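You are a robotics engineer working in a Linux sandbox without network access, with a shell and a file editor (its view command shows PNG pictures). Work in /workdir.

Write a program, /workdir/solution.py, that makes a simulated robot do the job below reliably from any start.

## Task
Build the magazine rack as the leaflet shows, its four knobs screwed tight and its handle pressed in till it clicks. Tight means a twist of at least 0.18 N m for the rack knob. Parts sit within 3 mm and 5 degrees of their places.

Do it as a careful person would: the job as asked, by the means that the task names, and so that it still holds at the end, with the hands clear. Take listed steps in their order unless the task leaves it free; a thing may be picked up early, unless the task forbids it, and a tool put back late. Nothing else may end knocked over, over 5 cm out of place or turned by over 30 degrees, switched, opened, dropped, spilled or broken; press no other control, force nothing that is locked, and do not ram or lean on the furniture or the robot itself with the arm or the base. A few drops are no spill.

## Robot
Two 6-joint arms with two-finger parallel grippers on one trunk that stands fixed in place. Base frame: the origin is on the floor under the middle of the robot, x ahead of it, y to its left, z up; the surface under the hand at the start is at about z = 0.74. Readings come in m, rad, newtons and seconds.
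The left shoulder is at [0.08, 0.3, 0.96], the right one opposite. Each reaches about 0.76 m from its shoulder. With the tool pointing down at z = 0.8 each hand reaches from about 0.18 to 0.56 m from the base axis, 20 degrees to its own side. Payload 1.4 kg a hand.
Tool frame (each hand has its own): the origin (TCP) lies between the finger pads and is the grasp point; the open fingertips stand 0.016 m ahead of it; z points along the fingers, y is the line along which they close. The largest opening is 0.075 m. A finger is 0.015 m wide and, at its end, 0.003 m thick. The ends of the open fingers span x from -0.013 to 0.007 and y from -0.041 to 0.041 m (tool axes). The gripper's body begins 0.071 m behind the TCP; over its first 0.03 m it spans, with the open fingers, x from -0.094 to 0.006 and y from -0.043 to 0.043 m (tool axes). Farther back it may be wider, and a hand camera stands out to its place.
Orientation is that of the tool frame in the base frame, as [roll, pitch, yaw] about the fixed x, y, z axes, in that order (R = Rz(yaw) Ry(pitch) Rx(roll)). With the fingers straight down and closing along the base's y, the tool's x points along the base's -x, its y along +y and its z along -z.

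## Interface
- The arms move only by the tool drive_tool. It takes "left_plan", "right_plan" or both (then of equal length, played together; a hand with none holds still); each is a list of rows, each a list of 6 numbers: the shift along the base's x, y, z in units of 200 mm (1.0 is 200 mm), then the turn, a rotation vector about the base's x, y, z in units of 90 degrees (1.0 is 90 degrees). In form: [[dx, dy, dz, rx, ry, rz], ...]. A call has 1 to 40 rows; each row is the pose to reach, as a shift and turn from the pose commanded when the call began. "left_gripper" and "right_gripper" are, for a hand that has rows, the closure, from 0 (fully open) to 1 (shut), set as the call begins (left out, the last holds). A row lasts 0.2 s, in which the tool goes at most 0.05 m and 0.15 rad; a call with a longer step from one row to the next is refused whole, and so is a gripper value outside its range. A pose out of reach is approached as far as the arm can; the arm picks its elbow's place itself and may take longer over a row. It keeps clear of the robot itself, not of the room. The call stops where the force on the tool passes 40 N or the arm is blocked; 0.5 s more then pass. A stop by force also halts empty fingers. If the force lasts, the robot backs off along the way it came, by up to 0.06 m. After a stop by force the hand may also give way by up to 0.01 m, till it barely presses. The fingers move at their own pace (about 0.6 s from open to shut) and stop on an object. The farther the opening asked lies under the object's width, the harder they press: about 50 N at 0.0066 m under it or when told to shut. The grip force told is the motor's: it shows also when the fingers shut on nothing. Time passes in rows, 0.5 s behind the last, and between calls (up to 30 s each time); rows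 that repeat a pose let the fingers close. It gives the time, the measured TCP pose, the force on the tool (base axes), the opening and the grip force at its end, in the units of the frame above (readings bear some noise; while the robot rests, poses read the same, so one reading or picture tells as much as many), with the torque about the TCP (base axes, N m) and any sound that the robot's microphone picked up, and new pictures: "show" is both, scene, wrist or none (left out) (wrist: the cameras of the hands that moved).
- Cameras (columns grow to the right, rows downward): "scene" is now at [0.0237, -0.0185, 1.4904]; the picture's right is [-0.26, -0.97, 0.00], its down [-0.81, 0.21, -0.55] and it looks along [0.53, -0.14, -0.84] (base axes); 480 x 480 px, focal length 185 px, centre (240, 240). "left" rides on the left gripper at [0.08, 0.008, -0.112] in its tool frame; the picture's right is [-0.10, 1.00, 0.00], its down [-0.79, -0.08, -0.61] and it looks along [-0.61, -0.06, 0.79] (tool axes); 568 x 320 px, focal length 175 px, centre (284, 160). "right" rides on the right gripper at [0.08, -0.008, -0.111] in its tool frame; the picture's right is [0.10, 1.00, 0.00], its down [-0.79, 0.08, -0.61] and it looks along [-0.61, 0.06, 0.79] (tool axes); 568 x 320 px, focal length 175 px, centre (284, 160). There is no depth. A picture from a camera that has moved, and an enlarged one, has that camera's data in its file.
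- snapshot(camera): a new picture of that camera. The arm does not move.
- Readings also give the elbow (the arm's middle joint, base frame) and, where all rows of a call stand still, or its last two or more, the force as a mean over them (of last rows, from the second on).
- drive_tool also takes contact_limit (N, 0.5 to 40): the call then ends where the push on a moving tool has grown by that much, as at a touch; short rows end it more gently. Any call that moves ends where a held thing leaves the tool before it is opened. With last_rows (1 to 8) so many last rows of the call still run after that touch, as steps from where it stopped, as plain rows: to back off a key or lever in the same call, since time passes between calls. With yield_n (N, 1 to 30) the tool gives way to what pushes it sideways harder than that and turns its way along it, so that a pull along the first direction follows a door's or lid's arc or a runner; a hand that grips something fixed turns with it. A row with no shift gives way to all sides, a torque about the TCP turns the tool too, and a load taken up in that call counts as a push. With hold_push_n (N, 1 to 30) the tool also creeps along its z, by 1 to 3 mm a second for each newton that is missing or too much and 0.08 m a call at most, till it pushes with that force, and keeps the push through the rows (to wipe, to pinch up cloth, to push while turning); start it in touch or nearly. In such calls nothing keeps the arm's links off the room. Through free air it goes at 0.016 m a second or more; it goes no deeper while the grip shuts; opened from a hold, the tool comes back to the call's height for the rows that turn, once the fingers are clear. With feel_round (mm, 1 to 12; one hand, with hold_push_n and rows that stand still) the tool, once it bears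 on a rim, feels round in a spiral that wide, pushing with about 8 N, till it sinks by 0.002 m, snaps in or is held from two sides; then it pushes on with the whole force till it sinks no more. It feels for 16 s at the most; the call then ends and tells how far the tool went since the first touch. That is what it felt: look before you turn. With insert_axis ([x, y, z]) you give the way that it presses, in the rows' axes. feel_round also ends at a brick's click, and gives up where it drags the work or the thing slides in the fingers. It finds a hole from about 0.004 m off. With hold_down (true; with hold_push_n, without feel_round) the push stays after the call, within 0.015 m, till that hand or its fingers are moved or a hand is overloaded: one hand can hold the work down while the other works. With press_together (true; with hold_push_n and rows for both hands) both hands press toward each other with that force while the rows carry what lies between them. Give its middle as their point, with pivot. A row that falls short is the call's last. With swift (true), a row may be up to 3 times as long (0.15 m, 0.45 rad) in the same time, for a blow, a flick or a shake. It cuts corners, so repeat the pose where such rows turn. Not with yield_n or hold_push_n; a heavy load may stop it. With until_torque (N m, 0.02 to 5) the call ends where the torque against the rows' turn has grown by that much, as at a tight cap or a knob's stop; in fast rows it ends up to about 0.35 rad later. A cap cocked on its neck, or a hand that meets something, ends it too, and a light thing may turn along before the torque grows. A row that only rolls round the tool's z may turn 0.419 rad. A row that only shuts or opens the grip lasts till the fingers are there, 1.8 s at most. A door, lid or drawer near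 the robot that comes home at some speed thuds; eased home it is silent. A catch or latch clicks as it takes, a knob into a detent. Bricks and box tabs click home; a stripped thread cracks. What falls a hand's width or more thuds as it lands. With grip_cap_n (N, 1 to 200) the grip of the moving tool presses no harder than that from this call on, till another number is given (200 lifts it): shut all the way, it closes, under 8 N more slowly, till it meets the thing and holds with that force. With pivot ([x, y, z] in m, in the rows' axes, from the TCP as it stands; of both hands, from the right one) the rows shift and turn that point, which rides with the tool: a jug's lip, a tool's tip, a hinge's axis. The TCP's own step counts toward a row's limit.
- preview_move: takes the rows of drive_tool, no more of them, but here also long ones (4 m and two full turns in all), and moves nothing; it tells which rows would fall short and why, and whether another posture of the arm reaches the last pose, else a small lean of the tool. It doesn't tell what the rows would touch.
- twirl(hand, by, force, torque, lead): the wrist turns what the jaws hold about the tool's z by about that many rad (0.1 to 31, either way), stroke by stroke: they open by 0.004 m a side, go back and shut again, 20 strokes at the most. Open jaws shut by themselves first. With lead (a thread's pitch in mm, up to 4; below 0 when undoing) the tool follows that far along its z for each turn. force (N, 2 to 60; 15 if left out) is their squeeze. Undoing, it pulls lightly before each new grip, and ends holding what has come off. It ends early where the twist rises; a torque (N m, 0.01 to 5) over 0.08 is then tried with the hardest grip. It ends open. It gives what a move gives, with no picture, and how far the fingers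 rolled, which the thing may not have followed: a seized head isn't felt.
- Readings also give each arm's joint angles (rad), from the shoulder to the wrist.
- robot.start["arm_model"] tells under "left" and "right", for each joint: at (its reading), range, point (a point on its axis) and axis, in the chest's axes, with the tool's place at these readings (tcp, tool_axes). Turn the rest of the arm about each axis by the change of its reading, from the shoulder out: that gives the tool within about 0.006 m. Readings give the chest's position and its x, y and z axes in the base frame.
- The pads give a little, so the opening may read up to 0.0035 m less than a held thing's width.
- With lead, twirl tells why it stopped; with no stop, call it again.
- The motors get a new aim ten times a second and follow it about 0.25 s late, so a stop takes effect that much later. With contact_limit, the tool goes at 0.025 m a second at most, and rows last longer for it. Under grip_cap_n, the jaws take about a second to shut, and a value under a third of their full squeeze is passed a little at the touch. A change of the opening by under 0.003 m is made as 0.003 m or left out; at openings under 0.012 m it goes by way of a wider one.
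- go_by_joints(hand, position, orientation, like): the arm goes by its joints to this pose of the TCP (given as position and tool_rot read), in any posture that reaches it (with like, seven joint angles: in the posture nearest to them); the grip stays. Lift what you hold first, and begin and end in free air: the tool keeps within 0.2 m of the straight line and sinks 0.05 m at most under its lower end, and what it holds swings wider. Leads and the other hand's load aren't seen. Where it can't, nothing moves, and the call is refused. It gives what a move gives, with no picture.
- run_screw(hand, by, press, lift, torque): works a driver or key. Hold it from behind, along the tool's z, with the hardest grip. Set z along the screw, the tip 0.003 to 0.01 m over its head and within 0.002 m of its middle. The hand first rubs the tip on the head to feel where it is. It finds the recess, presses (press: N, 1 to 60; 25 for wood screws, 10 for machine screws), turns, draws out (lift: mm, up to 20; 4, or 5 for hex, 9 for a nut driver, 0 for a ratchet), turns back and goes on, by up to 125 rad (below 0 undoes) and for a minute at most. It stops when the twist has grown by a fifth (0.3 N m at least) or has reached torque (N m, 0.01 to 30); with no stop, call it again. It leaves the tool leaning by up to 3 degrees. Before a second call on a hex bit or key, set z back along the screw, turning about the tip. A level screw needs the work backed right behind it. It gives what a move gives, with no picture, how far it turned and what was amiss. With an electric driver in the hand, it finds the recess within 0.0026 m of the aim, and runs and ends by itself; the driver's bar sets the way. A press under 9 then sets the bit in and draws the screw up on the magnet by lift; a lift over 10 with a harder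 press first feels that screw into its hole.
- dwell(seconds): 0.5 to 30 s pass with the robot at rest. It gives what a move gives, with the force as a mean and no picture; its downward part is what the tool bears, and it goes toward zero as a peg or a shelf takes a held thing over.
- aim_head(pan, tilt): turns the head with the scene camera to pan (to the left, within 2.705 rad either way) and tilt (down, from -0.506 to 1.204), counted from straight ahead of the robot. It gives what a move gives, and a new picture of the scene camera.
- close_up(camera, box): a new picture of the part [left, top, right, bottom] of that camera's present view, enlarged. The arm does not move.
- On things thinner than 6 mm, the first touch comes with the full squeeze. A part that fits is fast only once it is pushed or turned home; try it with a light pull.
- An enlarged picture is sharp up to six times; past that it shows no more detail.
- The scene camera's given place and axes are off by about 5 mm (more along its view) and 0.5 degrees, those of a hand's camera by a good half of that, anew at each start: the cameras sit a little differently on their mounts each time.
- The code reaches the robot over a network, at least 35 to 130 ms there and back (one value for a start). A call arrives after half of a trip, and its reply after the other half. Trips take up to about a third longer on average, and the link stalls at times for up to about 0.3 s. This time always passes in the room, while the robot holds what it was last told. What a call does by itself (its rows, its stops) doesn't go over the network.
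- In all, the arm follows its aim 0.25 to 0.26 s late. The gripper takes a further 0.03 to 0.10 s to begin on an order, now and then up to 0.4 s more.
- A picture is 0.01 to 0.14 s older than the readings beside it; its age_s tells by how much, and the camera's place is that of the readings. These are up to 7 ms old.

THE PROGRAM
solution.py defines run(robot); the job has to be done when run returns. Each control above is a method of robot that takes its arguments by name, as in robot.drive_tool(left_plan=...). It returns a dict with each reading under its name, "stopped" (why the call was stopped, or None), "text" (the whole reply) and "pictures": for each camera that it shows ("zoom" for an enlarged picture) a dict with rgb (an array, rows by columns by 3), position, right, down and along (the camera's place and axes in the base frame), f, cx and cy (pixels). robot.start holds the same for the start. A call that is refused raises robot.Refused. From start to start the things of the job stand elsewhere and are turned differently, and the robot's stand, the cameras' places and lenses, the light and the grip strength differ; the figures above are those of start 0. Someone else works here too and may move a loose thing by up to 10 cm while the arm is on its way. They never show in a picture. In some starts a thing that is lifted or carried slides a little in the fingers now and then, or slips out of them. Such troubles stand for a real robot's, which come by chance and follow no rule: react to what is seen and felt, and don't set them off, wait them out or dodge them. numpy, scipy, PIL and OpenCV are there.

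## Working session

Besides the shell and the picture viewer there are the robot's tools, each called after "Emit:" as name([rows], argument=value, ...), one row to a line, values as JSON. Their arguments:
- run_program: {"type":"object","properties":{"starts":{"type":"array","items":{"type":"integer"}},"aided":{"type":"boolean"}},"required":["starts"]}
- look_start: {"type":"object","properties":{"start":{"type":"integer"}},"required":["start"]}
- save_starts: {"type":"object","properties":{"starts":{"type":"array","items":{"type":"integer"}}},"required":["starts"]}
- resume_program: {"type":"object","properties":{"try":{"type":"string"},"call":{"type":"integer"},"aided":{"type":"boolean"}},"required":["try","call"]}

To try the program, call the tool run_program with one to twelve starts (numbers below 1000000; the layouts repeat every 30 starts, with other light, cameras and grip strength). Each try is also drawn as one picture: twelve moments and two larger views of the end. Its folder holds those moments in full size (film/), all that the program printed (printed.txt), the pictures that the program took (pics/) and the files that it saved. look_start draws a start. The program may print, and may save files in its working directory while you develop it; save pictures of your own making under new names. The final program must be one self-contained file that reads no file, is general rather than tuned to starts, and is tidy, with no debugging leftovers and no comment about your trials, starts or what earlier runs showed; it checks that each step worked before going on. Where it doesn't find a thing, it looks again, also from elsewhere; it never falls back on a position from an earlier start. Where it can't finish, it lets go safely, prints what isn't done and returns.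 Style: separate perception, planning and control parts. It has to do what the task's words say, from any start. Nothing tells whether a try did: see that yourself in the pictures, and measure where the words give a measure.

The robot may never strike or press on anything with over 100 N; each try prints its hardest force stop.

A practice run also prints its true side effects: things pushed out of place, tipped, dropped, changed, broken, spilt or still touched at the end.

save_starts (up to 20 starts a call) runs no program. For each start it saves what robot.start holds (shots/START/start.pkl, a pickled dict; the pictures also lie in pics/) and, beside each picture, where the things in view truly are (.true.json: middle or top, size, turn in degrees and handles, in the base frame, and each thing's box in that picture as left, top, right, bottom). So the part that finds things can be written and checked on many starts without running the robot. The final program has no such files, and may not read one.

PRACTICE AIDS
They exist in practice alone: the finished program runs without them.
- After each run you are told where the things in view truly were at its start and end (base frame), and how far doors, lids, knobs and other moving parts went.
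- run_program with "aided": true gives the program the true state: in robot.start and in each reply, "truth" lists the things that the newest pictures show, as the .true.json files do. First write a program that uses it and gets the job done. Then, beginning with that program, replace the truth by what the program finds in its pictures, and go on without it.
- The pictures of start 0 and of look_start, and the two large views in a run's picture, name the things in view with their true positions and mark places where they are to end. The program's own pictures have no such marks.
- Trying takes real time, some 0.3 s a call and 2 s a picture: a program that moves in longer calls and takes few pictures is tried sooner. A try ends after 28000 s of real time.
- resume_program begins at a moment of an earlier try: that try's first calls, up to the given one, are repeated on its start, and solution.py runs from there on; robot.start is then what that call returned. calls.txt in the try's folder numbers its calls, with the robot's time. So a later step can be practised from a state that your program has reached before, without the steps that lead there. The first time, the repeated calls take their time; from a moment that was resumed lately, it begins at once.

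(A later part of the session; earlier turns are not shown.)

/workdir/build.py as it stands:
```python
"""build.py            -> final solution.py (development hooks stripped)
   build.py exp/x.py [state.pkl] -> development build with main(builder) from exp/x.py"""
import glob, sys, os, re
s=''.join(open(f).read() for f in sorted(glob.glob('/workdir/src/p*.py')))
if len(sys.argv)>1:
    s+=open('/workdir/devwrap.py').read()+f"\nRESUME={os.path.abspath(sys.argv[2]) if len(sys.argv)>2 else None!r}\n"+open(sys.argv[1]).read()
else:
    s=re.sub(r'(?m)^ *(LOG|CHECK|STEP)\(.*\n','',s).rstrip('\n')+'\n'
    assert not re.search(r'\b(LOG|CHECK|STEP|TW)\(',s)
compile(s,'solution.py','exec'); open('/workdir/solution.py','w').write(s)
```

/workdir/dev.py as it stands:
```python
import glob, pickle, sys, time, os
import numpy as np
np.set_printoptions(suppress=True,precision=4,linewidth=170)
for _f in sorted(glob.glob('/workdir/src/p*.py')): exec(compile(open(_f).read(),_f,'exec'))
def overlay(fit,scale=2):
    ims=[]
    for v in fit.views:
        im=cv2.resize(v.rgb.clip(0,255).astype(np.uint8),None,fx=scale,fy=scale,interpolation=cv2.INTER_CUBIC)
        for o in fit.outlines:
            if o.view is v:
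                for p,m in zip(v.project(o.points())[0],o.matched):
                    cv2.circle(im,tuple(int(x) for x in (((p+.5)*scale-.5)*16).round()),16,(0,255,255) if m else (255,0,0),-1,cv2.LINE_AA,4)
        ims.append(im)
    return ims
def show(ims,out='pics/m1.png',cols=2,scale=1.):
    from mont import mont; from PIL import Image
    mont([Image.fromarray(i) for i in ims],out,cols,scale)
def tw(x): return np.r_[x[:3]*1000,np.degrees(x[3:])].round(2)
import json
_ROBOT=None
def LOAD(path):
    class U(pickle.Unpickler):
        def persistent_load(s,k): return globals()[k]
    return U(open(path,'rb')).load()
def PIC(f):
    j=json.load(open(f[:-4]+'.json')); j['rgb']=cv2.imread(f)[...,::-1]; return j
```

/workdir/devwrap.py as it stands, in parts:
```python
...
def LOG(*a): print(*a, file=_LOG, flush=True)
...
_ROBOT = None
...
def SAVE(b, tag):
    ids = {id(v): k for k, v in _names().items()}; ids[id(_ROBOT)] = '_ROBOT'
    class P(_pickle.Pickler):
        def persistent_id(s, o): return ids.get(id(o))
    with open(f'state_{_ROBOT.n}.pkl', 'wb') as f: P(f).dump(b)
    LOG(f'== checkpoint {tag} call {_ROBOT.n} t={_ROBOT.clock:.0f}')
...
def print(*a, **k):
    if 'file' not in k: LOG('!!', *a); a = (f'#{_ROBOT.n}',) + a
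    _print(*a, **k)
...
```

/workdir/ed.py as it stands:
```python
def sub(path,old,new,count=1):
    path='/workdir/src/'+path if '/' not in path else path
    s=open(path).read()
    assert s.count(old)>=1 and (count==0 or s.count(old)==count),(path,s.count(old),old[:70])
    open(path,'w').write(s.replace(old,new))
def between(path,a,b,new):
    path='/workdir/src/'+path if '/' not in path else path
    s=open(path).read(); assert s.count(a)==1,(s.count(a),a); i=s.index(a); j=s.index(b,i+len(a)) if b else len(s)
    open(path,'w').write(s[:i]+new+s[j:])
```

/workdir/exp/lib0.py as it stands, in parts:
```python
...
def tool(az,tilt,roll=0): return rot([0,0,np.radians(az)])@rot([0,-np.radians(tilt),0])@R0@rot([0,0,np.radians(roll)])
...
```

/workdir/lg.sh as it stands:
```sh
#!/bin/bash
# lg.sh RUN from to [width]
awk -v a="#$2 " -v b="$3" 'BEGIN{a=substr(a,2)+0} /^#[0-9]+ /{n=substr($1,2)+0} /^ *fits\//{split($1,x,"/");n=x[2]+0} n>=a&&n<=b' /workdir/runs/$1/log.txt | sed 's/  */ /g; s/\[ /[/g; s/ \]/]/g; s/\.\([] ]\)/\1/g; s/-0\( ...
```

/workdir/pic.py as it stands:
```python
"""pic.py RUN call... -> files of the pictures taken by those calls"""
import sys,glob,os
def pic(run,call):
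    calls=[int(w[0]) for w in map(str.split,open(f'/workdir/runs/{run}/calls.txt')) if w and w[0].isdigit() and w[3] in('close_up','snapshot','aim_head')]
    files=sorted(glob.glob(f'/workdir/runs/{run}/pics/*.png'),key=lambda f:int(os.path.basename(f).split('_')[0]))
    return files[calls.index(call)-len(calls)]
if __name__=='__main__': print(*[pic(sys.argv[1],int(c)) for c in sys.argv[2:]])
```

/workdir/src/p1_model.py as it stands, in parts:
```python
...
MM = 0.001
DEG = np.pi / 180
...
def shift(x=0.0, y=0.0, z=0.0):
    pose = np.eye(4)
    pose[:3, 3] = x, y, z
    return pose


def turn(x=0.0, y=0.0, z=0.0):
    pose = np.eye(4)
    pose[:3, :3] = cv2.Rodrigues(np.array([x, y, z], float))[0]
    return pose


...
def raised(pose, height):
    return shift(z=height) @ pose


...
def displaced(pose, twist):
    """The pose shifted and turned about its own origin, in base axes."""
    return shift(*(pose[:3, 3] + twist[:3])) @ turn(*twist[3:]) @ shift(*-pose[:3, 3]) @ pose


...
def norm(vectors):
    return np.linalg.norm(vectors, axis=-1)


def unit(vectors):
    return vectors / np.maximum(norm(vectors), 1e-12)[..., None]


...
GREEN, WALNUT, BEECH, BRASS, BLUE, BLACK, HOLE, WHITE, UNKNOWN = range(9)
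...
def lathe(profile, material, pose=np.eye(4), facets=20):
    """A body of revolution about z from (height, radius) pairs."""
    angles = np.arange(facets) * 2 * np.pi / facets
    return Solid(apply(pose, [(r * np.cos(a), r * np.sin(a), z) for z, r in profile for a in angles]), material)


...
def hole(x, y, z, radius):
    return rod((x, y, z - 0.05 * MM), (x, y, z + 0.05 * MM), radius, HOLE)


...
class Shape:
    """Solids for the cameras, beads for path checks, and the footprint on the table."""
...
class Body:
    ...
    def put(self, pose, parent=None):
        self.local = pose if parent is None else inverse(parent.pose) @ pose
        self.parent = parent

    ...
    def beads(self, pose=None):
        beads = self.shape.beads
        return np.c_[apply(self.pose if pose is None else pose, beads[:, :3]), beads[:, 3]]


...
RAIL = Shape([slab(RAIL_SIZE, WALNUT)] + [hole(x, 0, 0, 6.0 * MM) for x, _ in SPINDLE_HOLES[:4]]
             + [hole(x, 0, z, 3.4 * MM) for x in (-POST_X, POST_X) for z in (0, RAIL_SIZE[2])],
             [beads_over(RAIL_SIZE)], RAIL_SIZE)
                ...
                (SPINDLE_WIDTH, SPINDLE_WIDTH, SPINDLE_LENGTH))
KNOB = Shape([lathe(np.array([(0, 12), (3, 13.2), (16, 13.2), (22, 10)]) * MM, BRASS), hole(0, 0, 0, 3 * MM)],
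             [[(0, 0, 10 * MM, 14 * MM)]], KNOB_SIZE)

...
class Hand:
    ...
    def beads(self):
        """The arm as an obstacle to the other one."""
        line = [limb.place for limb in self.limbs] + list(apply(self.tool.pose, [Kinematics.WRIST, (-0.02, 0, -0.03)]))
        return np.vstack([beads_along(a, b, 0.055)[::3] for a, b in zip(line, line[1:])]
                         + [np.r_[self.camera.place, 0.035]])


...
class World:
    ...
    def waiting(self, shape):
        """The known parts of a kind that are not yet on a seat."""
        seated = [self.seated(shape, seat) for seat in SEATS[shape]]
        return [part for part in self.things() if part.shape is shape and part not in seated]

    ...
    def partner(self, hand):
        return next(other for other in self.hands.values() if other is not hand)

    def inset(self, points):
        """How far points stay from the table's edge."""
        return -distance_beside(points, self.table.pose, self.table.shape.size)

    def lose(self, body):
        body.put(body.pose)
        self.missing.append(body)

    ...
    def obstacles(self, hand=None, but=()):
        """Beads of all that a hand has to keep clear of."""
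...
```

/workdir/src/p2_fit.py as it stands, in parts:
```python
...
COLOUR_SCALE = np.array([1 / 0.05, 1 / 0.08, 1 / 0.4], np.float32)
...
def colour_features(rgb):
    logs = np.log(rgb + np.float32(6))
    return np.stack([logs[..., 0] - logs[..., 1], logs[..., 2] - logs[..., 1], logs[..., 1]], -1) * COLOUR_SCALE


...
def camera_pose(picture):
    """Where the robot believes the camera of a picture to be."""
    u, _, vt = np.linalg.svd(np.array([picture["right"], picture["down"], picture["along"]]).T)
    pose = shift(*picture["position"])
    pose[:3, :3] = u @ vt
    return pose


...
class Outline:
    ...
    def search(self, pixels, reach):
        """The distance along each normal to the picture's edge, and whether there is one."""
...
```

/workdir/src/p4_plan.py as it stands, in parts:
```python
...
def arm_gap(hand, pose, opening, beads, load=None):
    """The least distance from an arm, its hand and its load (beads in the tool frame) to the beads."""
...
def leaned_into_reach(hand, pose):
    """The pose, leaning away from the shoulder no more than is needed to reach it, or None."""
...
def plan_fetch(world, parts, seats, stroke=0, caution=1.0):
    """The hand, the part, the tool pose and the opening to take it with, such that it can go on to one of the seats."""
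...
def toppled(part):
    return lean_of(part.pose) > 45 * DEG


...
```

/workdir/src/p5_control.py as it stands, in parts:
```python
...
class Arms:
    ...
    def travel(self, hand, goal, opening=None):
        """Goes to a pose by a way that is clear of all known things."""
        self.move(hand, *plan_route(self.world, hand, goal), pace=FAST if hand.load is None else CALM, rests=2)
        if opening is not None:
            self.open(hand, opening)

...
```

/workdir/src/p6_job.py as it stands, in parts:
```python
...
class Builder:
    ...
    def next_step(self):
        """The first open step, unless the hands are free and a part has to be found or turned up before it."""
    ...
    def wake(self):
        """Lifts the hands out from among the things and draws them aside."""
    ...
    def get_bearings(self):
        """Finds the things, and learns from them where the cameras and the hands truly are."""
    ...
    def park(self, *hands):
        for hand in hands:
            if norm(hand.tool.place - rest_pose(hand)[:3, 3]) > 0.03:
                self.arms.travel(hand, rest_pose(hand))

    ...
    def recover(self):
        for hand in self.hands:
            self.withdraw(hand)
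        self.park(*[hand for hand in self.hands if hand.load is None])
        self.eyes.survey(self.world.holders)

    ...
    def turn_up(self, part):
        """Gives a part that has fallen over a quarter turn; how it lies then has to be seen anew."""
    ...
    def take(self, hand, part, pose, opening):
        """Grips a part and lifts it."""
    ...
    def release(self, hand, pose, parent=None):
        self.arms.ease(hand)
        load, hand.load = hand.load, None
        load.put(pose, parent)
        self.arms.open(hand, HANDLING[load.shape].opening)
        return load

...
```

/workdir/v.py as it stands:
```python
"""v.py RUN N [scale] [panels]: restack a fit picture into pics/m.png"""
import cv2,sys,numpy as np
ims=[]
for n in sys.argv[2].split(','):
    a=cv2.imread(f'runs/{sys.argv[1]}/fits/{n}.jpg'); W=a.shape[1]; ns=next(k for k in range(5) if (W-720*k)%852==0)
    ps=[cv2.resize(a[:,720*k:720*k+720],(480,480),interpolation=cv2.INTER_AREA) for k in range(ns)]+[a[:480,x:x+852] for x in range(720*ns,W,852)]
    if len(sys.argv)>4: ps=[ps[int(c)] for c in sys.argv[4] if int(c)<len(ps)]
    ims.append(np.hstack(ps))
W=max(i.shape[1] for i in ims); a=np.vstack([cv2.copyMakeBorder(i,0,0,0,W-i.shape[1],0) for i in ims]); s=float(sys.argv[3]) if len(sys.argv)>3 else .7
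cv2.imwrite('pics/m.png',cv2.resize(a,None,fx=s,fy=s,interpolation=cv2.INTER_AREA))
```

```bash
cd /workdir && ./lg.sh 022_start16 416 490 175 | sed 's/T\[[^]]*\]//' | grep -v "site\[" | awk '/attempt/{printf "%s ", $2; a=1; next} {if(a){print ""}; a=0; print}' | head -70
```

```text
#416 450s L 20r [-326.6 237.1 8.6 -14.5 22.7 129] p[206.7 504.5 1036.4] F[0.8 2.2 2.6]  w27.5 g0 
#417 453s R 9r [-115.7 -117.7 110 -7.1 -14.2 -42] p[205 -502.2 1041.5] F[0 -1.1 -1.6]  w0.0 g42 
 fits/419 0.3s [(220, 231), (346, 369)] base[0.2 0.3 0 0 0 0](288, 301)~0.88 handle stand[-0.5 0.4 0 0 0 -0.1](182, 199)~0.84 spindle tray[-0.2 0.1 0 0 0 0](32, 32)~0.89 knob[
#422 460s L 24r [264.8 -591.2 -21.9 48.8 -22.8 -143.9] p[469.7 -85.2 1014.5] F[-5.2 6.1 -1.1]  w27.5 g0 
#423 461s L 5r [-59.8 -87.3 -6.3 1.2 -4.7 -13.7] p[409 -173.6 1008.2] F[-2.4 5.2 -1.4]  w27.5 g0 
 fits/424 0.1s [(256, 271)] left hand[0.2 -3.7 1.1 0.5 0.2 0.6](0, 0)
#425 466s R 20r [239.3 22.9 -73.4 -17.2 19.1 123] p[443.2 -478.1 969] F[-4.5 1.6 -0.8]  w0.0 g42 
 fits/426 0.2s [(157, 163)] right hand[-0.7 0.8 -0.2 -0.1 -0.4 0.3](0, 0)
1.9 0.3 0.8 4.9 -18.2 27.8 29.7 -10.1 1.3 -4.5 2.7 11.2 9.7 -2.8 -8.3 -8.9 27.5 
 truth knob at [288 -307 754] err [-2.6 -5.8 -0.3] yaw -90.3/-172.0 tilt 90.0/90
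#432 475s L 24r [-131.4 673.2 32.9 -43.5 29.7 136.9] p[281 500.8 1041.6] F[3.4 4.4 3]  w27.5 g0 
#433 476s L 5r [-72.3 5.5 -1.5 -5 -0.7 21.1] p[207.7 506.4 1040.5] F[0.8 2.2 0.9]  w27.5 g0 
#434 481s R 20r [-240 -24.5 72.8 16.4 -19.3 -123] p[206 -502.3 1041.2] F[2.3 -1.4 3.5]  w0.0 g42 
== checkpoint find a knob call 434 t=481
#435 484s {right_gripper: 0.5} R 1r [0 0 0 0 0 0] p[205.5 -502.6 1041.1] F[2.7 -1.6 1.8]  w38.0 g0 
#436 487s R 12r [81.1 190.4 -239 47.6 17.9 -25.5] p[284.6 -312.5 803.2] F[-0.9 0.5 2.1]  w38.0 g0 
 fits/438 0.2s [(97, 112), (96, 98)] right hand[0 2.7 0 -0.4 -0.2 -0.4](0, 0) knob[0 0 0 0 0 0](46, 59)~0.62
#439 488s R 4r [-1.7 0.2 -34.5 0.5 0.5 -0.6] p[282.6 -312.1 768.2] F[-0.1 -0.1 2.1]  w38.0 g0 
 fits/441 0.2s [(96, 115), (79, 87)] right hand[0.2 0.9 0.1 -0.1 -0.1 -0.2](0, 0) knob[0 -0.1 0 0 0 0](39, 60)~0.56
#442 490s R 2r [0.3 -0.4 -5.1 0.1 0 -0.2] p[282.2 -312.2 762.9] F[-1.7 2.1 1.9]  w38.0 g0 
#443 491s {right_gripper: 1.0} R 3r [0 0 0 0 0 0] p[282.5 -312.1 762.8] F[2.8 -1.7 0]  w25.8 g54 
#444 493s R 4r [-0.2 0.1 39.7 0 -0.1 0] p[284.1 -312.4 800.5] F[0.4 0.7 -3.4]  w25.8 g54 
#445 501s R 24r [53.9 26.7 31.2 -15.8 -73 88.5] p[337.4 -286.6 831.8] F[2.9 -1.9 -1.6]  w25.5 g54 
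#446 504s R 11r [24 12.6 -50 -7.4 -20 20] p[361.9 -274.5 783] F[0.3 -0.8 1.8]  w25.5 g54 
 fits/447 0.1s [(162, 186)] right hand[-0.6 -0.5 -0.1 0.1 -0.1 0.2](12, 19)
#448 506s {contact_limit: 15} R 7r [0.7 2 -26 0.1 -1 0.9] p[367 -268.9 762.8] F[-2.8 -2.2 12]  w25.5 g54 
 fits/449 0.1s [(148, 172)] right hand[-1.2 -0.5 -0.8 0.2 -0.1 0.1](13, 20)
 touch [5.4 4.1 0.9 1.4 -1.3 0.4]
#450 508s R 1r [4.7 3.7 6.6 1.3 -1.2 0.5] p[367.3 -266.4 764] F[2 -1 -5.5]  w25.5 g54 
#451 508s R 1r [0.2 0.9 0.3 0 -0.2 0.1] p[366.8 -265.6 764.2] F[2.5 -3.1 -3]  w25.5 g54 
#452 509s {right_gripper: 0.44} R 1r [0 0 0 0 0 0] p[366.8 -266.3 764.1] F[-1.3 1.1 1.3]  w42.6 g0 
#453 511s R 6r [-10.9 -14.8 56.8 0 0.1 0] p[355.7 -282 819.7] F[1.2 0.2 -2.5]  w42.6 g0 
== checkpoint turn a knob up call 453 t=511
#454 516s R 21r [-152.4 -220.7 219.8 1.4 31.3 -105.9] p[205.5 -501.9 1040.5] F[0.8 -0.5 -0.4]  w42.6 g0 
#457 522s L 24r [320.1 -568.1 -22.2 50.7 -24.8 -146.9] p[526.7 -64 1017.6] F[-6.6 6.5 -3.4]  w27.5 g0 
#458 524s L 4r [-30.5 -63.9 -4.8 1 -3.5 -9.5] p[495.7 -127.1 1013.9] F[-4.7 5 -1.9]  w27.5 g0 
 fits/459 0.1s [(263, 283)] left hand[-0.1 -1.1 0.4 0.2 0.1 0.2](0, 0)
#460 529s R 21r [276.6 86.9 -52.3 -36.4 2.4 129.3] p[479.3 -414.8 988] F[-4.4 0.9 -1]  w42.6 g0 
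 fits/461 0.2s [(207, 229)] right hand[0.2 1 -0.5 -0.1 -0.1 0.3](0, 0)
12.6 12.0 10.9 19.0 1.5 1.4 -0.8 0.9 -3.9 -3.7 4.7 -0.0 1.0 -0.9 -1.9 7.9 3.5 
 truth knob at [372 -260 751] err [-1.7 -6.5 -1.3] yaw -68.1/-23.0 tilt 0.0/0
#467 538s L 24r [-243.3 633.6 28.6 -47.6 30.6 142.1] p[253.9 508.2 1042] F[1.9 2.1 2.1]  w27.5 g0 
#468 540s L 4r [-46.8 -1.9 -2.6 -3.2 -0.2 14.2] p[207.3 505.2 1039.2] F[1.8 3 2.4]  w27.5 g0 
#469 544s R 21r [-276 -88.1 53.2 36.3 -3.3 -129.5] p[206.7 -503.3 1041.9] F[1.8 -1.1 2]  w42.6 g0 
== checkpoint find a knob call 469 t=544
#470 552s R 15r [166.8 243.5 -242.4 6.4 14.7 61.1] p[371.2 -257.9 799.5] F[-2.8 -0.5 2.2]  w42.6 g0 
 fits/472 0.3s [(175, 185), (265, 303)] right hand[-0.6 -0.3 -0.7 -0.1 -0.1 -0.1](0, 0) knob[-0.1 0.1 0 0 0 0](36, 44)~0.75
#473 554s R 4r [-0.9 -0.6 -35.5 0.1 0.2 -0.2] p[370.4 -258.4 765] F[-0.3 1.1 2.2]  w42.6 g0 
 fits/475 0.3s [(174, 181), (232, 257)] right hand[-0.5 0.3 -0.1 0.1 -0.1 -0.1](0, 0) knob[0 0 0 0 0 0](38, 41)~0.80
#476 555s R 2r [-0.1 -0.9 -5.3 0.2 0.2 0] p[370 -260 759.9] F[-0.6 0.9 1.8]  w42.6 g0 
#477 556s {right_gripper: 1.0} R 3r [0 0 0 0 0 0] p[370 -260.1 759.8] F[-0.3 0.6 2.7]  w26.1 g54 
#478 558s R 4r [-0.1 0 40.2 -0.1 0.1 -0.1] p[369.9 -260.3 797.6] F[0.7 0.2 -3]  w26.1 g54 
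#479 564s R 24r [67.8 120.4 186.9 -2.6 -4 98.8] p[437.6 -141.6 985.9] F[-6.6 -2.4 -4]  w25.8 g54 
#480 565s R 4r [-1.7 -0.8 -47.9 -1.3 3.1 0] p[436.4 -142.4 937.4] F[-4.7 -2.5 -1.6]  w25.8 g54 
 fits/481 0.1s [(139, 164)] right hand[-0.2 -0.7 0.2 0.1 0.2 -0.1](13, 19)
#482 568s {contact_limit: 15} R 7r [-0.3 1.2 -25.9 0.2 -0.1 0.1] p[435.8 -141.5 916.5] F[3.4 2.1 9.8]  w25.8 g54 
 fits/483 0.1s [(120, 158)] right hand[-0.1 -0.2 -0.8 0.1 0.2 0](12, 19)
 touch [-0.8 -1.2 -0.8 -0.4 0.1 -0.1]
#484 573s L 21r [328 -236.9 -11.3 15.3 -22.5 -129.1] p[533.5 268.7 1028.2] F[-7.6 -1.1 -4.5]  w27.5 g0 
 fits/485 0.1s [(237, 282)] left hand[-0.9 -0.3 -0.8 0 -0.2 -0.1](0, 0)
#486 575s R 4r [0.4 -25 28.3 0.1 0.1 0.1] p[436.1 -163.1 939.1] F[5.5 2.8 0.3]  w25.8 g54 
 fits/490 0.5s [(169, 188), (98, 122), (165, 217), (125, 154)] left hand[-0.7 0.4 -1.2 -0.2 -0.1 0.2](0, 0) right hand[-0.9 0.2 1.1 -0.1 -0.1 -0.1](40, 64) base[0 0.3 0 0 0 0]
```

```bash
cd /workdir && ./py v.py 022_start16 431bbbbbb,466bbb 0.6
```

```text
(no output)
```

View /workdir/pics/m.png

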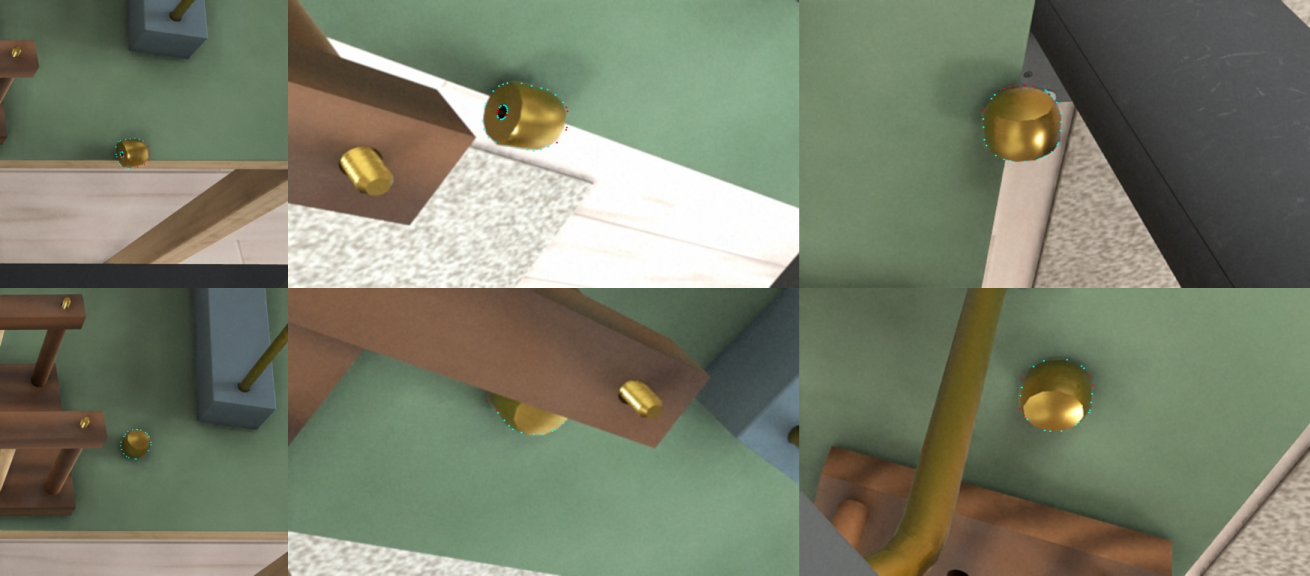

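```bash
cd /workdir && cat > exp/b2.py <<'E'
from dev import *
from pic import pic
from scipy.optimize import least_squares
D=np.array([(np.cos(a),np.sin(a)) for a in np.arange(72)*5*DEG]); data=[]
for call,px,place,axis in ((430,(264,128),(.288,-.307,.754),(0.14,-1,0)),(431,(248,138),(.288,-.307,.754),(0.14,-1,0)),(429,(220,255),(.288,-.307,.754),(0.14,-1,0)),(466,(286,120),(.372,-.26,.751),(0,0,1)),(464,(226,260),(.372,-.26,.751),(0,0,1))):
    p=PIC(pic('022_start16',call)); rgb=cv2.resize(cv2.GaussianBlur(p['rgb'].astype(np.float32),(0,0),.5),None,fx=4,fy=4,interpolation=cv2.INTER_CUBIC).clip(0,255)
    f=colour_features(rgb)/COLOUR_SCALE; m=((f[...,1]<-.42)&(f[...,0]>0.02)).astype(np.uint8)
    m=cv2.morphologyEx(cv2.morphologyEx(m,cv2.MORPH_CLOSE,np.ones((9,9))),cv2.MORPH_OPEN,np.ones((5,5)))
    cs=cv2.findContours(m,cv2.RETR_EXTERNAL,cv2.CHAIN_APPROX_NONE)[0]
    c=max(cs,key=lambda c:cv2.pointPolygonTest(cv2.convexHull(c),(px[0]*4.,px[1]*4.),True))[:,0]/4
    C=camera_pose(p); xy=(c-[p['cx'],p['cy']])/p['f']; d=norm(C[:3,3]-place); mid=unit(np.r_[xy.mean(0),1])*d
    data.append(((xy@D.T).max(0),mid,C[:3,:3].T@unit(np.array(axis,float))))
Z=np.array([0,1.5,4,7,11,15,19,22])*MM; A=np.arange(60)*6*DEG
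def res(x):
    out=[]
    for k,(s,mid,ax) in enumerate(data):
        q=x[8+6*k:14+6*k]; a=unit(ax+q[3:]); u=unit(np.cross(a,(1,.3,.1))); v=np.cross(a,u)
        P=mid*(1+q[2]*.01)+np.r_[q[:2]*MM,0]+np.array([(z-.011)*a+r*MM*(np.cos(t)*u+np.sin(t)*v) for z,r in zip(Z,x[:8]) for t in A])
        out+=[((P[:,:2]/P[:,2:])@D.T).max(0)*mid[2]/MM-s*mid[2]/MM,q[2:3]*.3,q[3:]*3]
    sl=np.diff(x[:8])/np.diff(Z/MM)
    return np.concatenate(out+[np.maximum(np.diff(sl),0)*10,np.diff(sl)*.3])
r=least_squares(res,np.r_[11.5,12.3,13,13.1,13,12.6,11.5,10,np.zeros(30)],diff_step=None,loss='soft_l1',f_scale=.2)
print(Z/MM,r.x[:8],r.x[10::6],np.std(r.fun))
E
./py exp/b2.py
```

```text
[ 0.   1.5  4.   7.  11.  15.  19.  22. ] [11.2826 11.7351 12.2822 12.7589 12.9235 12.5041 11.3188  9.0958] [ 0.516  -0.4927  1.4809 -1.8042  2.3496] 0.25729619537919124
```

```bash
cd /workdir && ./py - <<'E'
from ed import *
sub('p1_model.py','''KNOB = Shape([lathe(np.array([(0, 12), (3, 13.2), (16, 13.2), (22, 10)]) * MM, BRASS), hole(0, 0, 0, 3 * MM)],
             [[''','''KNOB = Shape([lathe(np.array([(0, 11.4), (4, 12.4), (9, 13), (15, 12.6), (19, 11.3), (22, 9.2)]) * MM, BRASS),
              hole(0, 0, 0, 3 * MM)], [[''')
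E
cat > exp/k2.py <<'E'
def tidy(b):
    fails=0
    for _ in range(12):
        try:
            if fails: b.recover()
            name,step,*a=b.next_step()
            if not name.startswith(('find a','turn a')): return True
            step(*a); LOG('== done',name,_ROBOT.n); SAVE(b,name); fails=0
        except Trouble as t:
            LOG('!!',t); fails+=1
            if fails>1: break
    LOG('!! gave up'); return False
def flip(b,p):
    p.put(p.pose@shift(z=p.shape.size[2])@turn(x=np.pi)); LOG('== flip',p.name)
    b.turn_up(p); b.search(p)
def drop(b,p,h,tw,off):
    LOG('== drop',p.name)
    hand,p,pose,op=plan_fetch(b.world,[p],[p.pose]); b.park(b.world.partner(hand)); b.take(hand,p,pose,op)
    goal=leaned_into_reach(hand,displaced(raised(hand.tool.pose,h),np.r_[off,0,tw]))
    if goal is not None and arm_gap(hand,goal,hand.opening,b.world.obstacles(hand),p.beads(p.local))>.005: b.arms.travel(hand,goal)
    b.release(hand,p.pose); b.world.lose(p); b.recover()
def main(b):
    b.wake(); b.get_bearings(); b.preparations=b.preparations[2:]; w=b.world; rng=np.random.default_rng(int(w.base.place[0]*1e4))
    def forget():
        for p in [*w.missing]+[p for p in w.knobs+w.rails if toppled(p)]:
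            if p in w.kit: w.kit.remove(p)
    def knob(): return max(w.waiting(KNOB),key=lambda k:min(w.inset(k.place),.12)-max(k.place[0]-.45,0))
    def rail(): return max(w.waiting(RAIL),key=lambda k:k.place[1])
    def both(p): flip(b,p); flip(b,p)
    for act in (lambda:both(knob()),lambda:both(rail()),lambda:drop(b,knob(),.04,np.r_[0,-50*DEG,0],(.02,0)),lambda:drop(b,rail(),.02,np.r_[0,0,12*DEG],(0,-.04)),
                lambda:drop(b,knob(),.08,np.r_[0,-20*DEG,0],w.base.place[:2]-knob().place[:2])):
        try: act()
        except Trouble as t: LOG('!! setup',t); b.recover()
        if not tidy(b): forget()
E
./py build.py exp/k2.py
```

```text
(no output)
```

Emit:
run_program(starts=[61,63,68,71,73,79], aided=true)

```text
start 61: the program ran to its end; ended at 482 s after 284 calls; force stops 0; side effects: none; picture: runs/023_start61/film.png
truly, at the start (base frame, m): magazine rack base middle [0.505, 0.0, 0.823], turned -90.0 degrees; spindle middle [0.352, 0.365, 0.817], turned -53.0 degrees; spindle middle [0.381, 0.327, 0.817], turned -53.0 degrees; spindle middle [0.41, 0.288, 0.817], turned -53.0 degrees; spindle middle [0.439, 0.25, 0.817], turned -53.0 degrees; spindle middle [0.399, 0.401, 0.817], turned -53.0 degrees; spindle middle [0.428, 0.363, 0.817], turned -53.0 degrees; spindle middle [0.457, 0.325, 0.817], turned -53.0 degrees; spindle middle [0.486, 0.287, 0.817], turned -53.0 degrees; rack rail middle [0.504, -0.213, 0.75], turned 7.0 degrees; rack rail middle [0.507, -0.274, 0.75], turned 1.0 degrees; rack knob middle [0.347, 0.147, 0.751], turned -140.0 degrees; rack knob middle [0.386, -0.032, 0.751], turned 174.0 degrees; rack knob middle [0.347, -0.099, 0.751], turned 83.0 degrees; rack knob middle [0.679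, -0.066, 0.751], turned 96.0 degrees; rack handle middle [0.52, -0.348, 0.861], turned 1.0 degrees
truly, at the end (base frame, m): magazine rack base middle [0.505, 0.0, 0.823], turned -90.0 degrees; spindle middle [0.352, 0.365, 0.817], turned -53.0 degrees; spindle middle [0.381, 0.327, 0.817], turned -53.0 degrees; spindle middle [0.41, 0.288, 0.817], turned -53.0 degrees; spindle middle [0.439, 0.25, 0.817], turned -53.0 degrees; spindle middle [0.399, 0.401, 0.817], turned -53.0 degrees; spindle middle [0.428, 0.363, 0.817], turned -53.0 degrees; spindle middle [0.457, 0.325, 0.817], turned -53.0 degrees; spindle middle [0.486, 0.287, 0.817], turned -53.0 degrees; rack rail middle [0.504, -0.213, 0.75], turned 7.0 degrees; rack rail middle [0.507, -0.274, 0.75], turned 1.0 degrees; rack knob middle [0.376, 0.173, 0.754], turned -48.0 degrees; rack knob middle [0.395, -0.016, 0.753], turned 124.0 degrees; rack knob middle [0.568, 0.006, 0.775], turned 111.0 degrees; rack knob middle [0.679, -0.066, 0.751], turned 96.0 degrees; rack handle middle [0.52, -0.348, 0.861], turned 1.0 degrees

start 63: the program ran to its end; ended at 275 s after 183 calls; force stops 0; side effects: none; picture: runs/023_start63/film.png
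truly, at the start (base frame, m): magazine rack base middle [0.509, -0.018, 0.823], turned 96.0 degrees; spindle middle [0.465, 0.395, 0.817], turned -65.0 degrees; spindle middle [0.485, 0.351, 0.817], turned -65.0 degrees; spindle middle [0.506, 0.308, 0.817], turned -65.0 degrees; spindle middle [0.527, 0.265, 0.817], turned -65.0 degrees; spindle middle [0.519, 0.421, 0.817], turned -65.0 degrees; spindle middle [0.54, 0.377, 0.817], turned -65.0 degrees; spindle middle [0.56, 0.334, 0.817], turned -65.0 degrees; spindle middle [0.581, 0.291, 0.817], turned -65.0 degrees; rack rail middle [0.495, -0.215, 0.75], turned 0.0 degrees; rack rail middle [0.501, -0.314, 0.75], turned 2.0 degrees; rack knob middle [0.461, 0.183, 0.751], turned -155.0 degrees; rack knob middle [0.321, 0.181, 0.751], turned 29.0 degrees; rack knob middle [0.365, 0.043, 0.751], turned 81.0 degrees; rack knob middle [0.378, -0.058, 0.751], turned -60.0 degrees; rack handle middle [0.436, -0.385, 0.861], turned 2.0 degrees
truly, at the end (base frame, m): magazine rack base middle [0.509, -0.018, 0.823], turned 96.0 degrees; spindle middle [0.465, 0.395, 0.817], turned -65.0 degrees; spindle middle [0.485, 0.351, 0.817], turned -65.0 degrees; spindle middle [0.506, 0.308, 0.817], turned -65.0 degrees; spindle middle [0.527, 0.265, 0.817], turned -65.0 degrees; spindle middle [0.519, 0.421, 0.817], turned -65.0 degrees; spindle middle [0.54, 0.377, 0.817], turned -65.0 degrees; spindle middle [0.56, 0.334, 0.817], turned -65.0 degrees; spindle middle [0.581, 0.291, 0.817], turned -65.0 degrees; rack rail middle [0.495, -0.215, 0.75], turned 0.0 degrees; rack rail middle [0.502, -0.315, 0.75], turned 3.0 degrees; rack knob middle [0.543, 0.184, 0.751], turned -28.0 degrees; rack knob middle [0.321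, 0.181, 0.751], turned 29.0 degrees; rack knob middle [0.365, 0.043, 0.751], turned 81.0 degrees; rack knob middle [0.544, -0.011, 0.775], turned -60.0 degrees; rack handle middle [0.436, -0.385, 0.861], turned 2.0 degrees

start 68: the program ran to its end; ended at 262 s after 170 calls; force stops 0; side effects: none; picture: runs/023_start68/film.png
truly, at the start (base frame, m): magazine rack base middle [0.591, -0.08, 0.823], turned -96.0 degrees; spindle middle [0.532, 0.313, 0.817], turned -117.0 degrees; spindle middle [0.51, 0.271, 0.817], turned -117.0 degrees; spindle middle [0.488, 0.228, 0.817], turned -117.0 degrees; spindle middle [0.466, 0.185, 0.817], turned -117.0 degrees; spindle middle [0.586, 0.286, 0.817], turned -117.0 degrees; spindle middle [0.564, 0.243, 0.817], turned -117.0 degrees; spindle middle [0.542, 0.201, 0.817], turned -117.0 degrees; spindle middle [0.52, 0.158, 0.817], turned -117.0 degrees; rack rail middle [0.551, -0.323, 0.75], turned 174.0 degrees; rack rail middle [0.563, -0.384, 0.75], turned 1.0 degrees; rack knob middle [0.375, -0.248, 0.751], turned -109.0 degrees; rack knob middle [0.45, -0.209, 0.751], turned -1.0 degrees; rack knob middle [0.397, -0.017, 0.751], turned -179.0 degrees; rack knob middle [0.414, -0.15, 0.751], turned 23.0 degrees; rack handle middle [0.563, -0.493, 0.861], turned 16.0 degrees
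truly, at the end (base frame, m): magazine rack base middle [0.591, -0.08, 0.823], turned -96.0 degrees; spindle middle [0.532, 0.313, 0.817], turned -117.0 degrees; spindle middle [0.51, 0.271, 0.817], turned -117.0 degrees; spindle middle [0.488, 0.228, 0.817], turned -117.0 degrees; spindle middle [0.466, 0.185, 0.817], turned -117.0 degrees; spindle middle [0.586, 0.286, 0.817], turned -117.0 degrees; spindle middle [0.564, 0.243, 0.817], turned -117.0 degrees; spindle middle [0.542, 0.201, 0.817], turned -117.0 degrees; spindle middle [0.52, 0.158, 0.817], turned -117.0 degrees; rack rail middle [0.552, -0.323, 0.75], turned 174.0 degrees; rack rail middle [0.561, -0.416, 0.75], turned 10.0 degrees; rack knob middle [0.375, -0.248, 0.751], turned -109.0 degrees; rack knob middle [0.453, -0.206, 0.754], turned 136.0 degrees; rack knob middle [0.649, -0.073, 0.775], turned 17.0 degrees; rack knob middle [0.479, -0.148, 0.754], turned 87.0 degrees; rack handle middle [0.563, -0.493, 0.861], turned 16.0 degrees

start 71: the program ran to its end; ended at 420 s after 263 calls; force stops 0; side effects: none; picture: runs/023_start71/film.png
truly, at the start (base frame, m): magazine rack base middle [0.589, -0.033, 0.823], turned -92.0 degrees; spindle middle [0.46, 0.352, 0.817], turned -88.0 degrees; spindle middle [0.461, 0.304, 0.817], turned -88.0 degrees; spindle middle [0.463, 0.256, 0.817], turned -88.0 degrees; spindle middle [0.464, 0.208, 0.817], turned -88.0 degrees; spindle middle [0.519, 0.354, 0.817], turned -88.0 degrees; spindle middle [0.521, 0.306, 0.817], turned -88.0 degrees; spindle middle [0.523, 0.258, 0.817], turned -88.0 degrees; spindle middle [0.524, 0.21, 0.817], turned -88.0 degrees; rack rail middle [0.49, -0.247, 0.75], turned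 -5.0 degrees; rack rail middle [0.513, -0.365, 0.75], turned -3.0 degrees; rack knob middle [0.404, -0.106, 0.751], turned -153.0 degrees; rack knob middle [0.464, 0.153, 0.751], turned -3.0 degrees; rack knob middle [0.349, -0.023, 0.751], turned 150.0 degrees; rack knob middle [0.371, 0.041, 0.751], turned -42.0 degrees; rack handle middle [0.518, -0.442, 0.861], turned 1.0 degrees
truly, at the end (base frame, m): magazine rack base middle [0.589, -0.033, 0.823], turned -92.0 degrees; spindle middle [0.46, 0.352, 0.817], turned -88.0 degrees; spindle middle [0.461, 0.304, 0.817], turned -88.0 degrees; spindle middle [0.463, 0.256, 0.817], turned -88.0 degrees; spindle middle [0.464, 0.208, 0.817], turned -88.0 degrees; spindle middle [0.519, 0.354, 0.817], turned -88.0 degrees; spindle middle [0.521, 0.306, 0.817], turned -88.0 degrees; spindle middle [0.523, 0.258, 0.817], turned -88.0 degrees; spindle middle [0.524, 0.21, 0.817], turned -88.0 degrees; rack rail middle [0.49, -0.247, 0.75], turned -5.0 degrees; rack rail middle [0.509, -0.371, 0.75], turned -6.0 degrees; rack knob middle [0.429, -0.147, 0.754], turned 92.0 degrees; rack knob middle [0.454, 0.085, 0.751], turned -2.0 degrees; rack knob middle [0.349, -0.023, 0.751], turned 150.0 degrees; rack knob middle [0.601, -0.047, 0.775], turned -40.0 degrees; rack handle middle [0.518, -0.442, 0.861], turned 1.0 degrees

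start 73: the program ran to its end; ended at 446 s after 272 calls; force stops 0; side effects: none; picture: runs/023_start73/film.png
truly, at the start (base frame, m): magazine rack base middle [0.552, -0.007, 0.823], turned -85.0 degrees; spindle middle [0.453, 0.362, 0.817], turned -88.0 degrees; spindle middle [0.454, 0.314, 0.817], turned -88.0 degrees; spindle middle [0.456, 0.266, 0.817], turned -88.0 degrees; spindle middle [0.457, 0.218, 0.817], turned -88.0 degrees; spindle middle [0.513, 0.364, 0.817], turned -88.0 degrees; spindle middle [0.514, 0.316, 0.817], turned -88.0 degrees; spindle middle [0.516, 0.268, 0.817], turned -88.0 degrees; spindle middle [0.517, 0.22, 0.817], turned -88.0 degrees; rack rail middle [0.457, -0.214, 0.75], turned -1.0 degrees; rack rail middle [0.528, -0.295, 0.75], turned 172.0 degrees; rack knob middle [0.319, 0.032, 0.751], turned 129.0 degrees; rack knob middle [0.384, 0.359, 0.751], turned -41.0 degrees; rack knob middle [0.339, -0.106, 0.751], turned -121.0 degrees; rack knob middle [0.428, 0.065, 0.751], turned -79.0 degrees; rack handle middle [0.503, -0.409, 0.861], turned -13.0 degrees
truly, at the end (base frame, m): magazine rack base middle [0.552, -0.007, 0.823], turned -85.0 degrees; spindle middle [0.453, 0.362, 0.817], turned -88.0 degrees; spindle middle [0.454, 0.314, 0.817], turned -88.0 degrees; spindle middle [0.456, 0.266, 0.817], turned -88.0 degrees; spindle middle [0.457, 0.218, 0.817], turned -88.0 degrees; spindle middle [0.513, 0.364, 0.817], turned -88.0 degrees; spindle middle [0.514, 0.316, 0.817], turned -88.0 degrees; spindle middle [0.516, 0.268, 0.817], turned -88.0 degrees; spindle middle [0.517, 0.22, 0.817], turned -88.0 degrees; rack rail middle [0.457, -0.214, 0.75], turned -1.0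 degrees; rack rail middle [0.526, -0.331, 0.75], turned 174.0 degrees; rack knob middle [0.319, 0.032, 0.751], turned 129.0 degrees; rack knob middle [0.384, 0.359, 0.751], turned -41.0 degrees; rack knob middle [0.339, -0.106, 0.751], turned -121.0 degrees; rack knob middle [0.568, -0.01, 0.775], turned 50.0 degrees; rack handle middle [0.503, -0.409, 0.861], turned -13.0 degrees

start 79: the program ran to its end; ended at 382 s after 226 calls; force stops 0; side effects: none; picture: runs/023_start79/film.png
truly, at the start (base frame, m): magazine rack base middle [0.485, 0.016, 0.823], turned -99.0 degrees; spindle middle [0.423, 0.333, 0.817], turned -68.0 degrees; spindle middle [0.441, 0.289, 0.817], turned -68.0 degrees; spindle middle [0.459, 0.244, 0.817], turned -68.0 degrees; spindle middle [0.479, 0.356, 0.817], turned -68.0 degrees; spindle middle [0.497, 0.311, 0.817], turned -68.0 degrees; spindle middle [0.514, 0.267, 0.817], turned -68.0 degrees; rack rail middle [0.542, -0.21, 0.75], turned -180.0 degrees; rack rail middle [0.558, -0.264, 0.75], turned -2.0 degrees; rack knob middle [0.328, 0.151, 0.751], turned -4.0 degrees; rack knob middle [0.334, 0.064, 0.751], turned 63.0 degrees; rack knob middle [0.334, 0.235, 0.751], turned 144.0 degrees; rack knob middle [0.339, -0.179, 0.751], turned 112.0 degrees; rack handle middle [0.439, -0.395, 0.861], turned -28.0 degrees; handle holder middle [0.439, -0.395, 0.763], turned -28.0 degrees; spindle holder middle [0.46, 0.322, 0.756], turned -68.0 degrees
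truly, at the end (base frame, m): magazine rack base middle [0.485, 0.016, 0.823], turned -99.0 degrees; spindle middle [0.405, 0.378, 0.817], turned -68.0 degrees; spindle middle [0.423, 0.333, 0.817], turned -68.0 degrees; spindle middle [0.441, 0.289, 0.817], turned -68.0 degrees; spindle middle [0.459, 0.244, 0.817], turned -68.0 degrees; spindle middle [0.461, 0.4, 0.817], turned -68.0 degrees; spindle middle [0.479, 0.356, 0.817], turned -68.0 degrees; spindle middle [0.497, 0.311, 0.817], turned -68.0 degrees; spindle middle [0.514, 0.267, 0.817], turned -68.0 degrees; rack rail middle [0.542, -0.21, 0.75], turned -180.0 degrees; rack rail middle [0.558, -0.304, 0.75], turned 2.0 degrees; rack knob middle [0.328, 0.151, 0.751], turned -4.0 degrees; rack knob middle [0.509, 0.012, 0.775], turned 62.0 degrees; rack knob middle [0.334, 0.235, 0.751], turned 144.0 degrees; rack knob middle [0.406, -0.143, 0.754], turned 72.0 degrees; rack handle middle [0.439, -0.395, 0.861], turned -28.0 degrees
```

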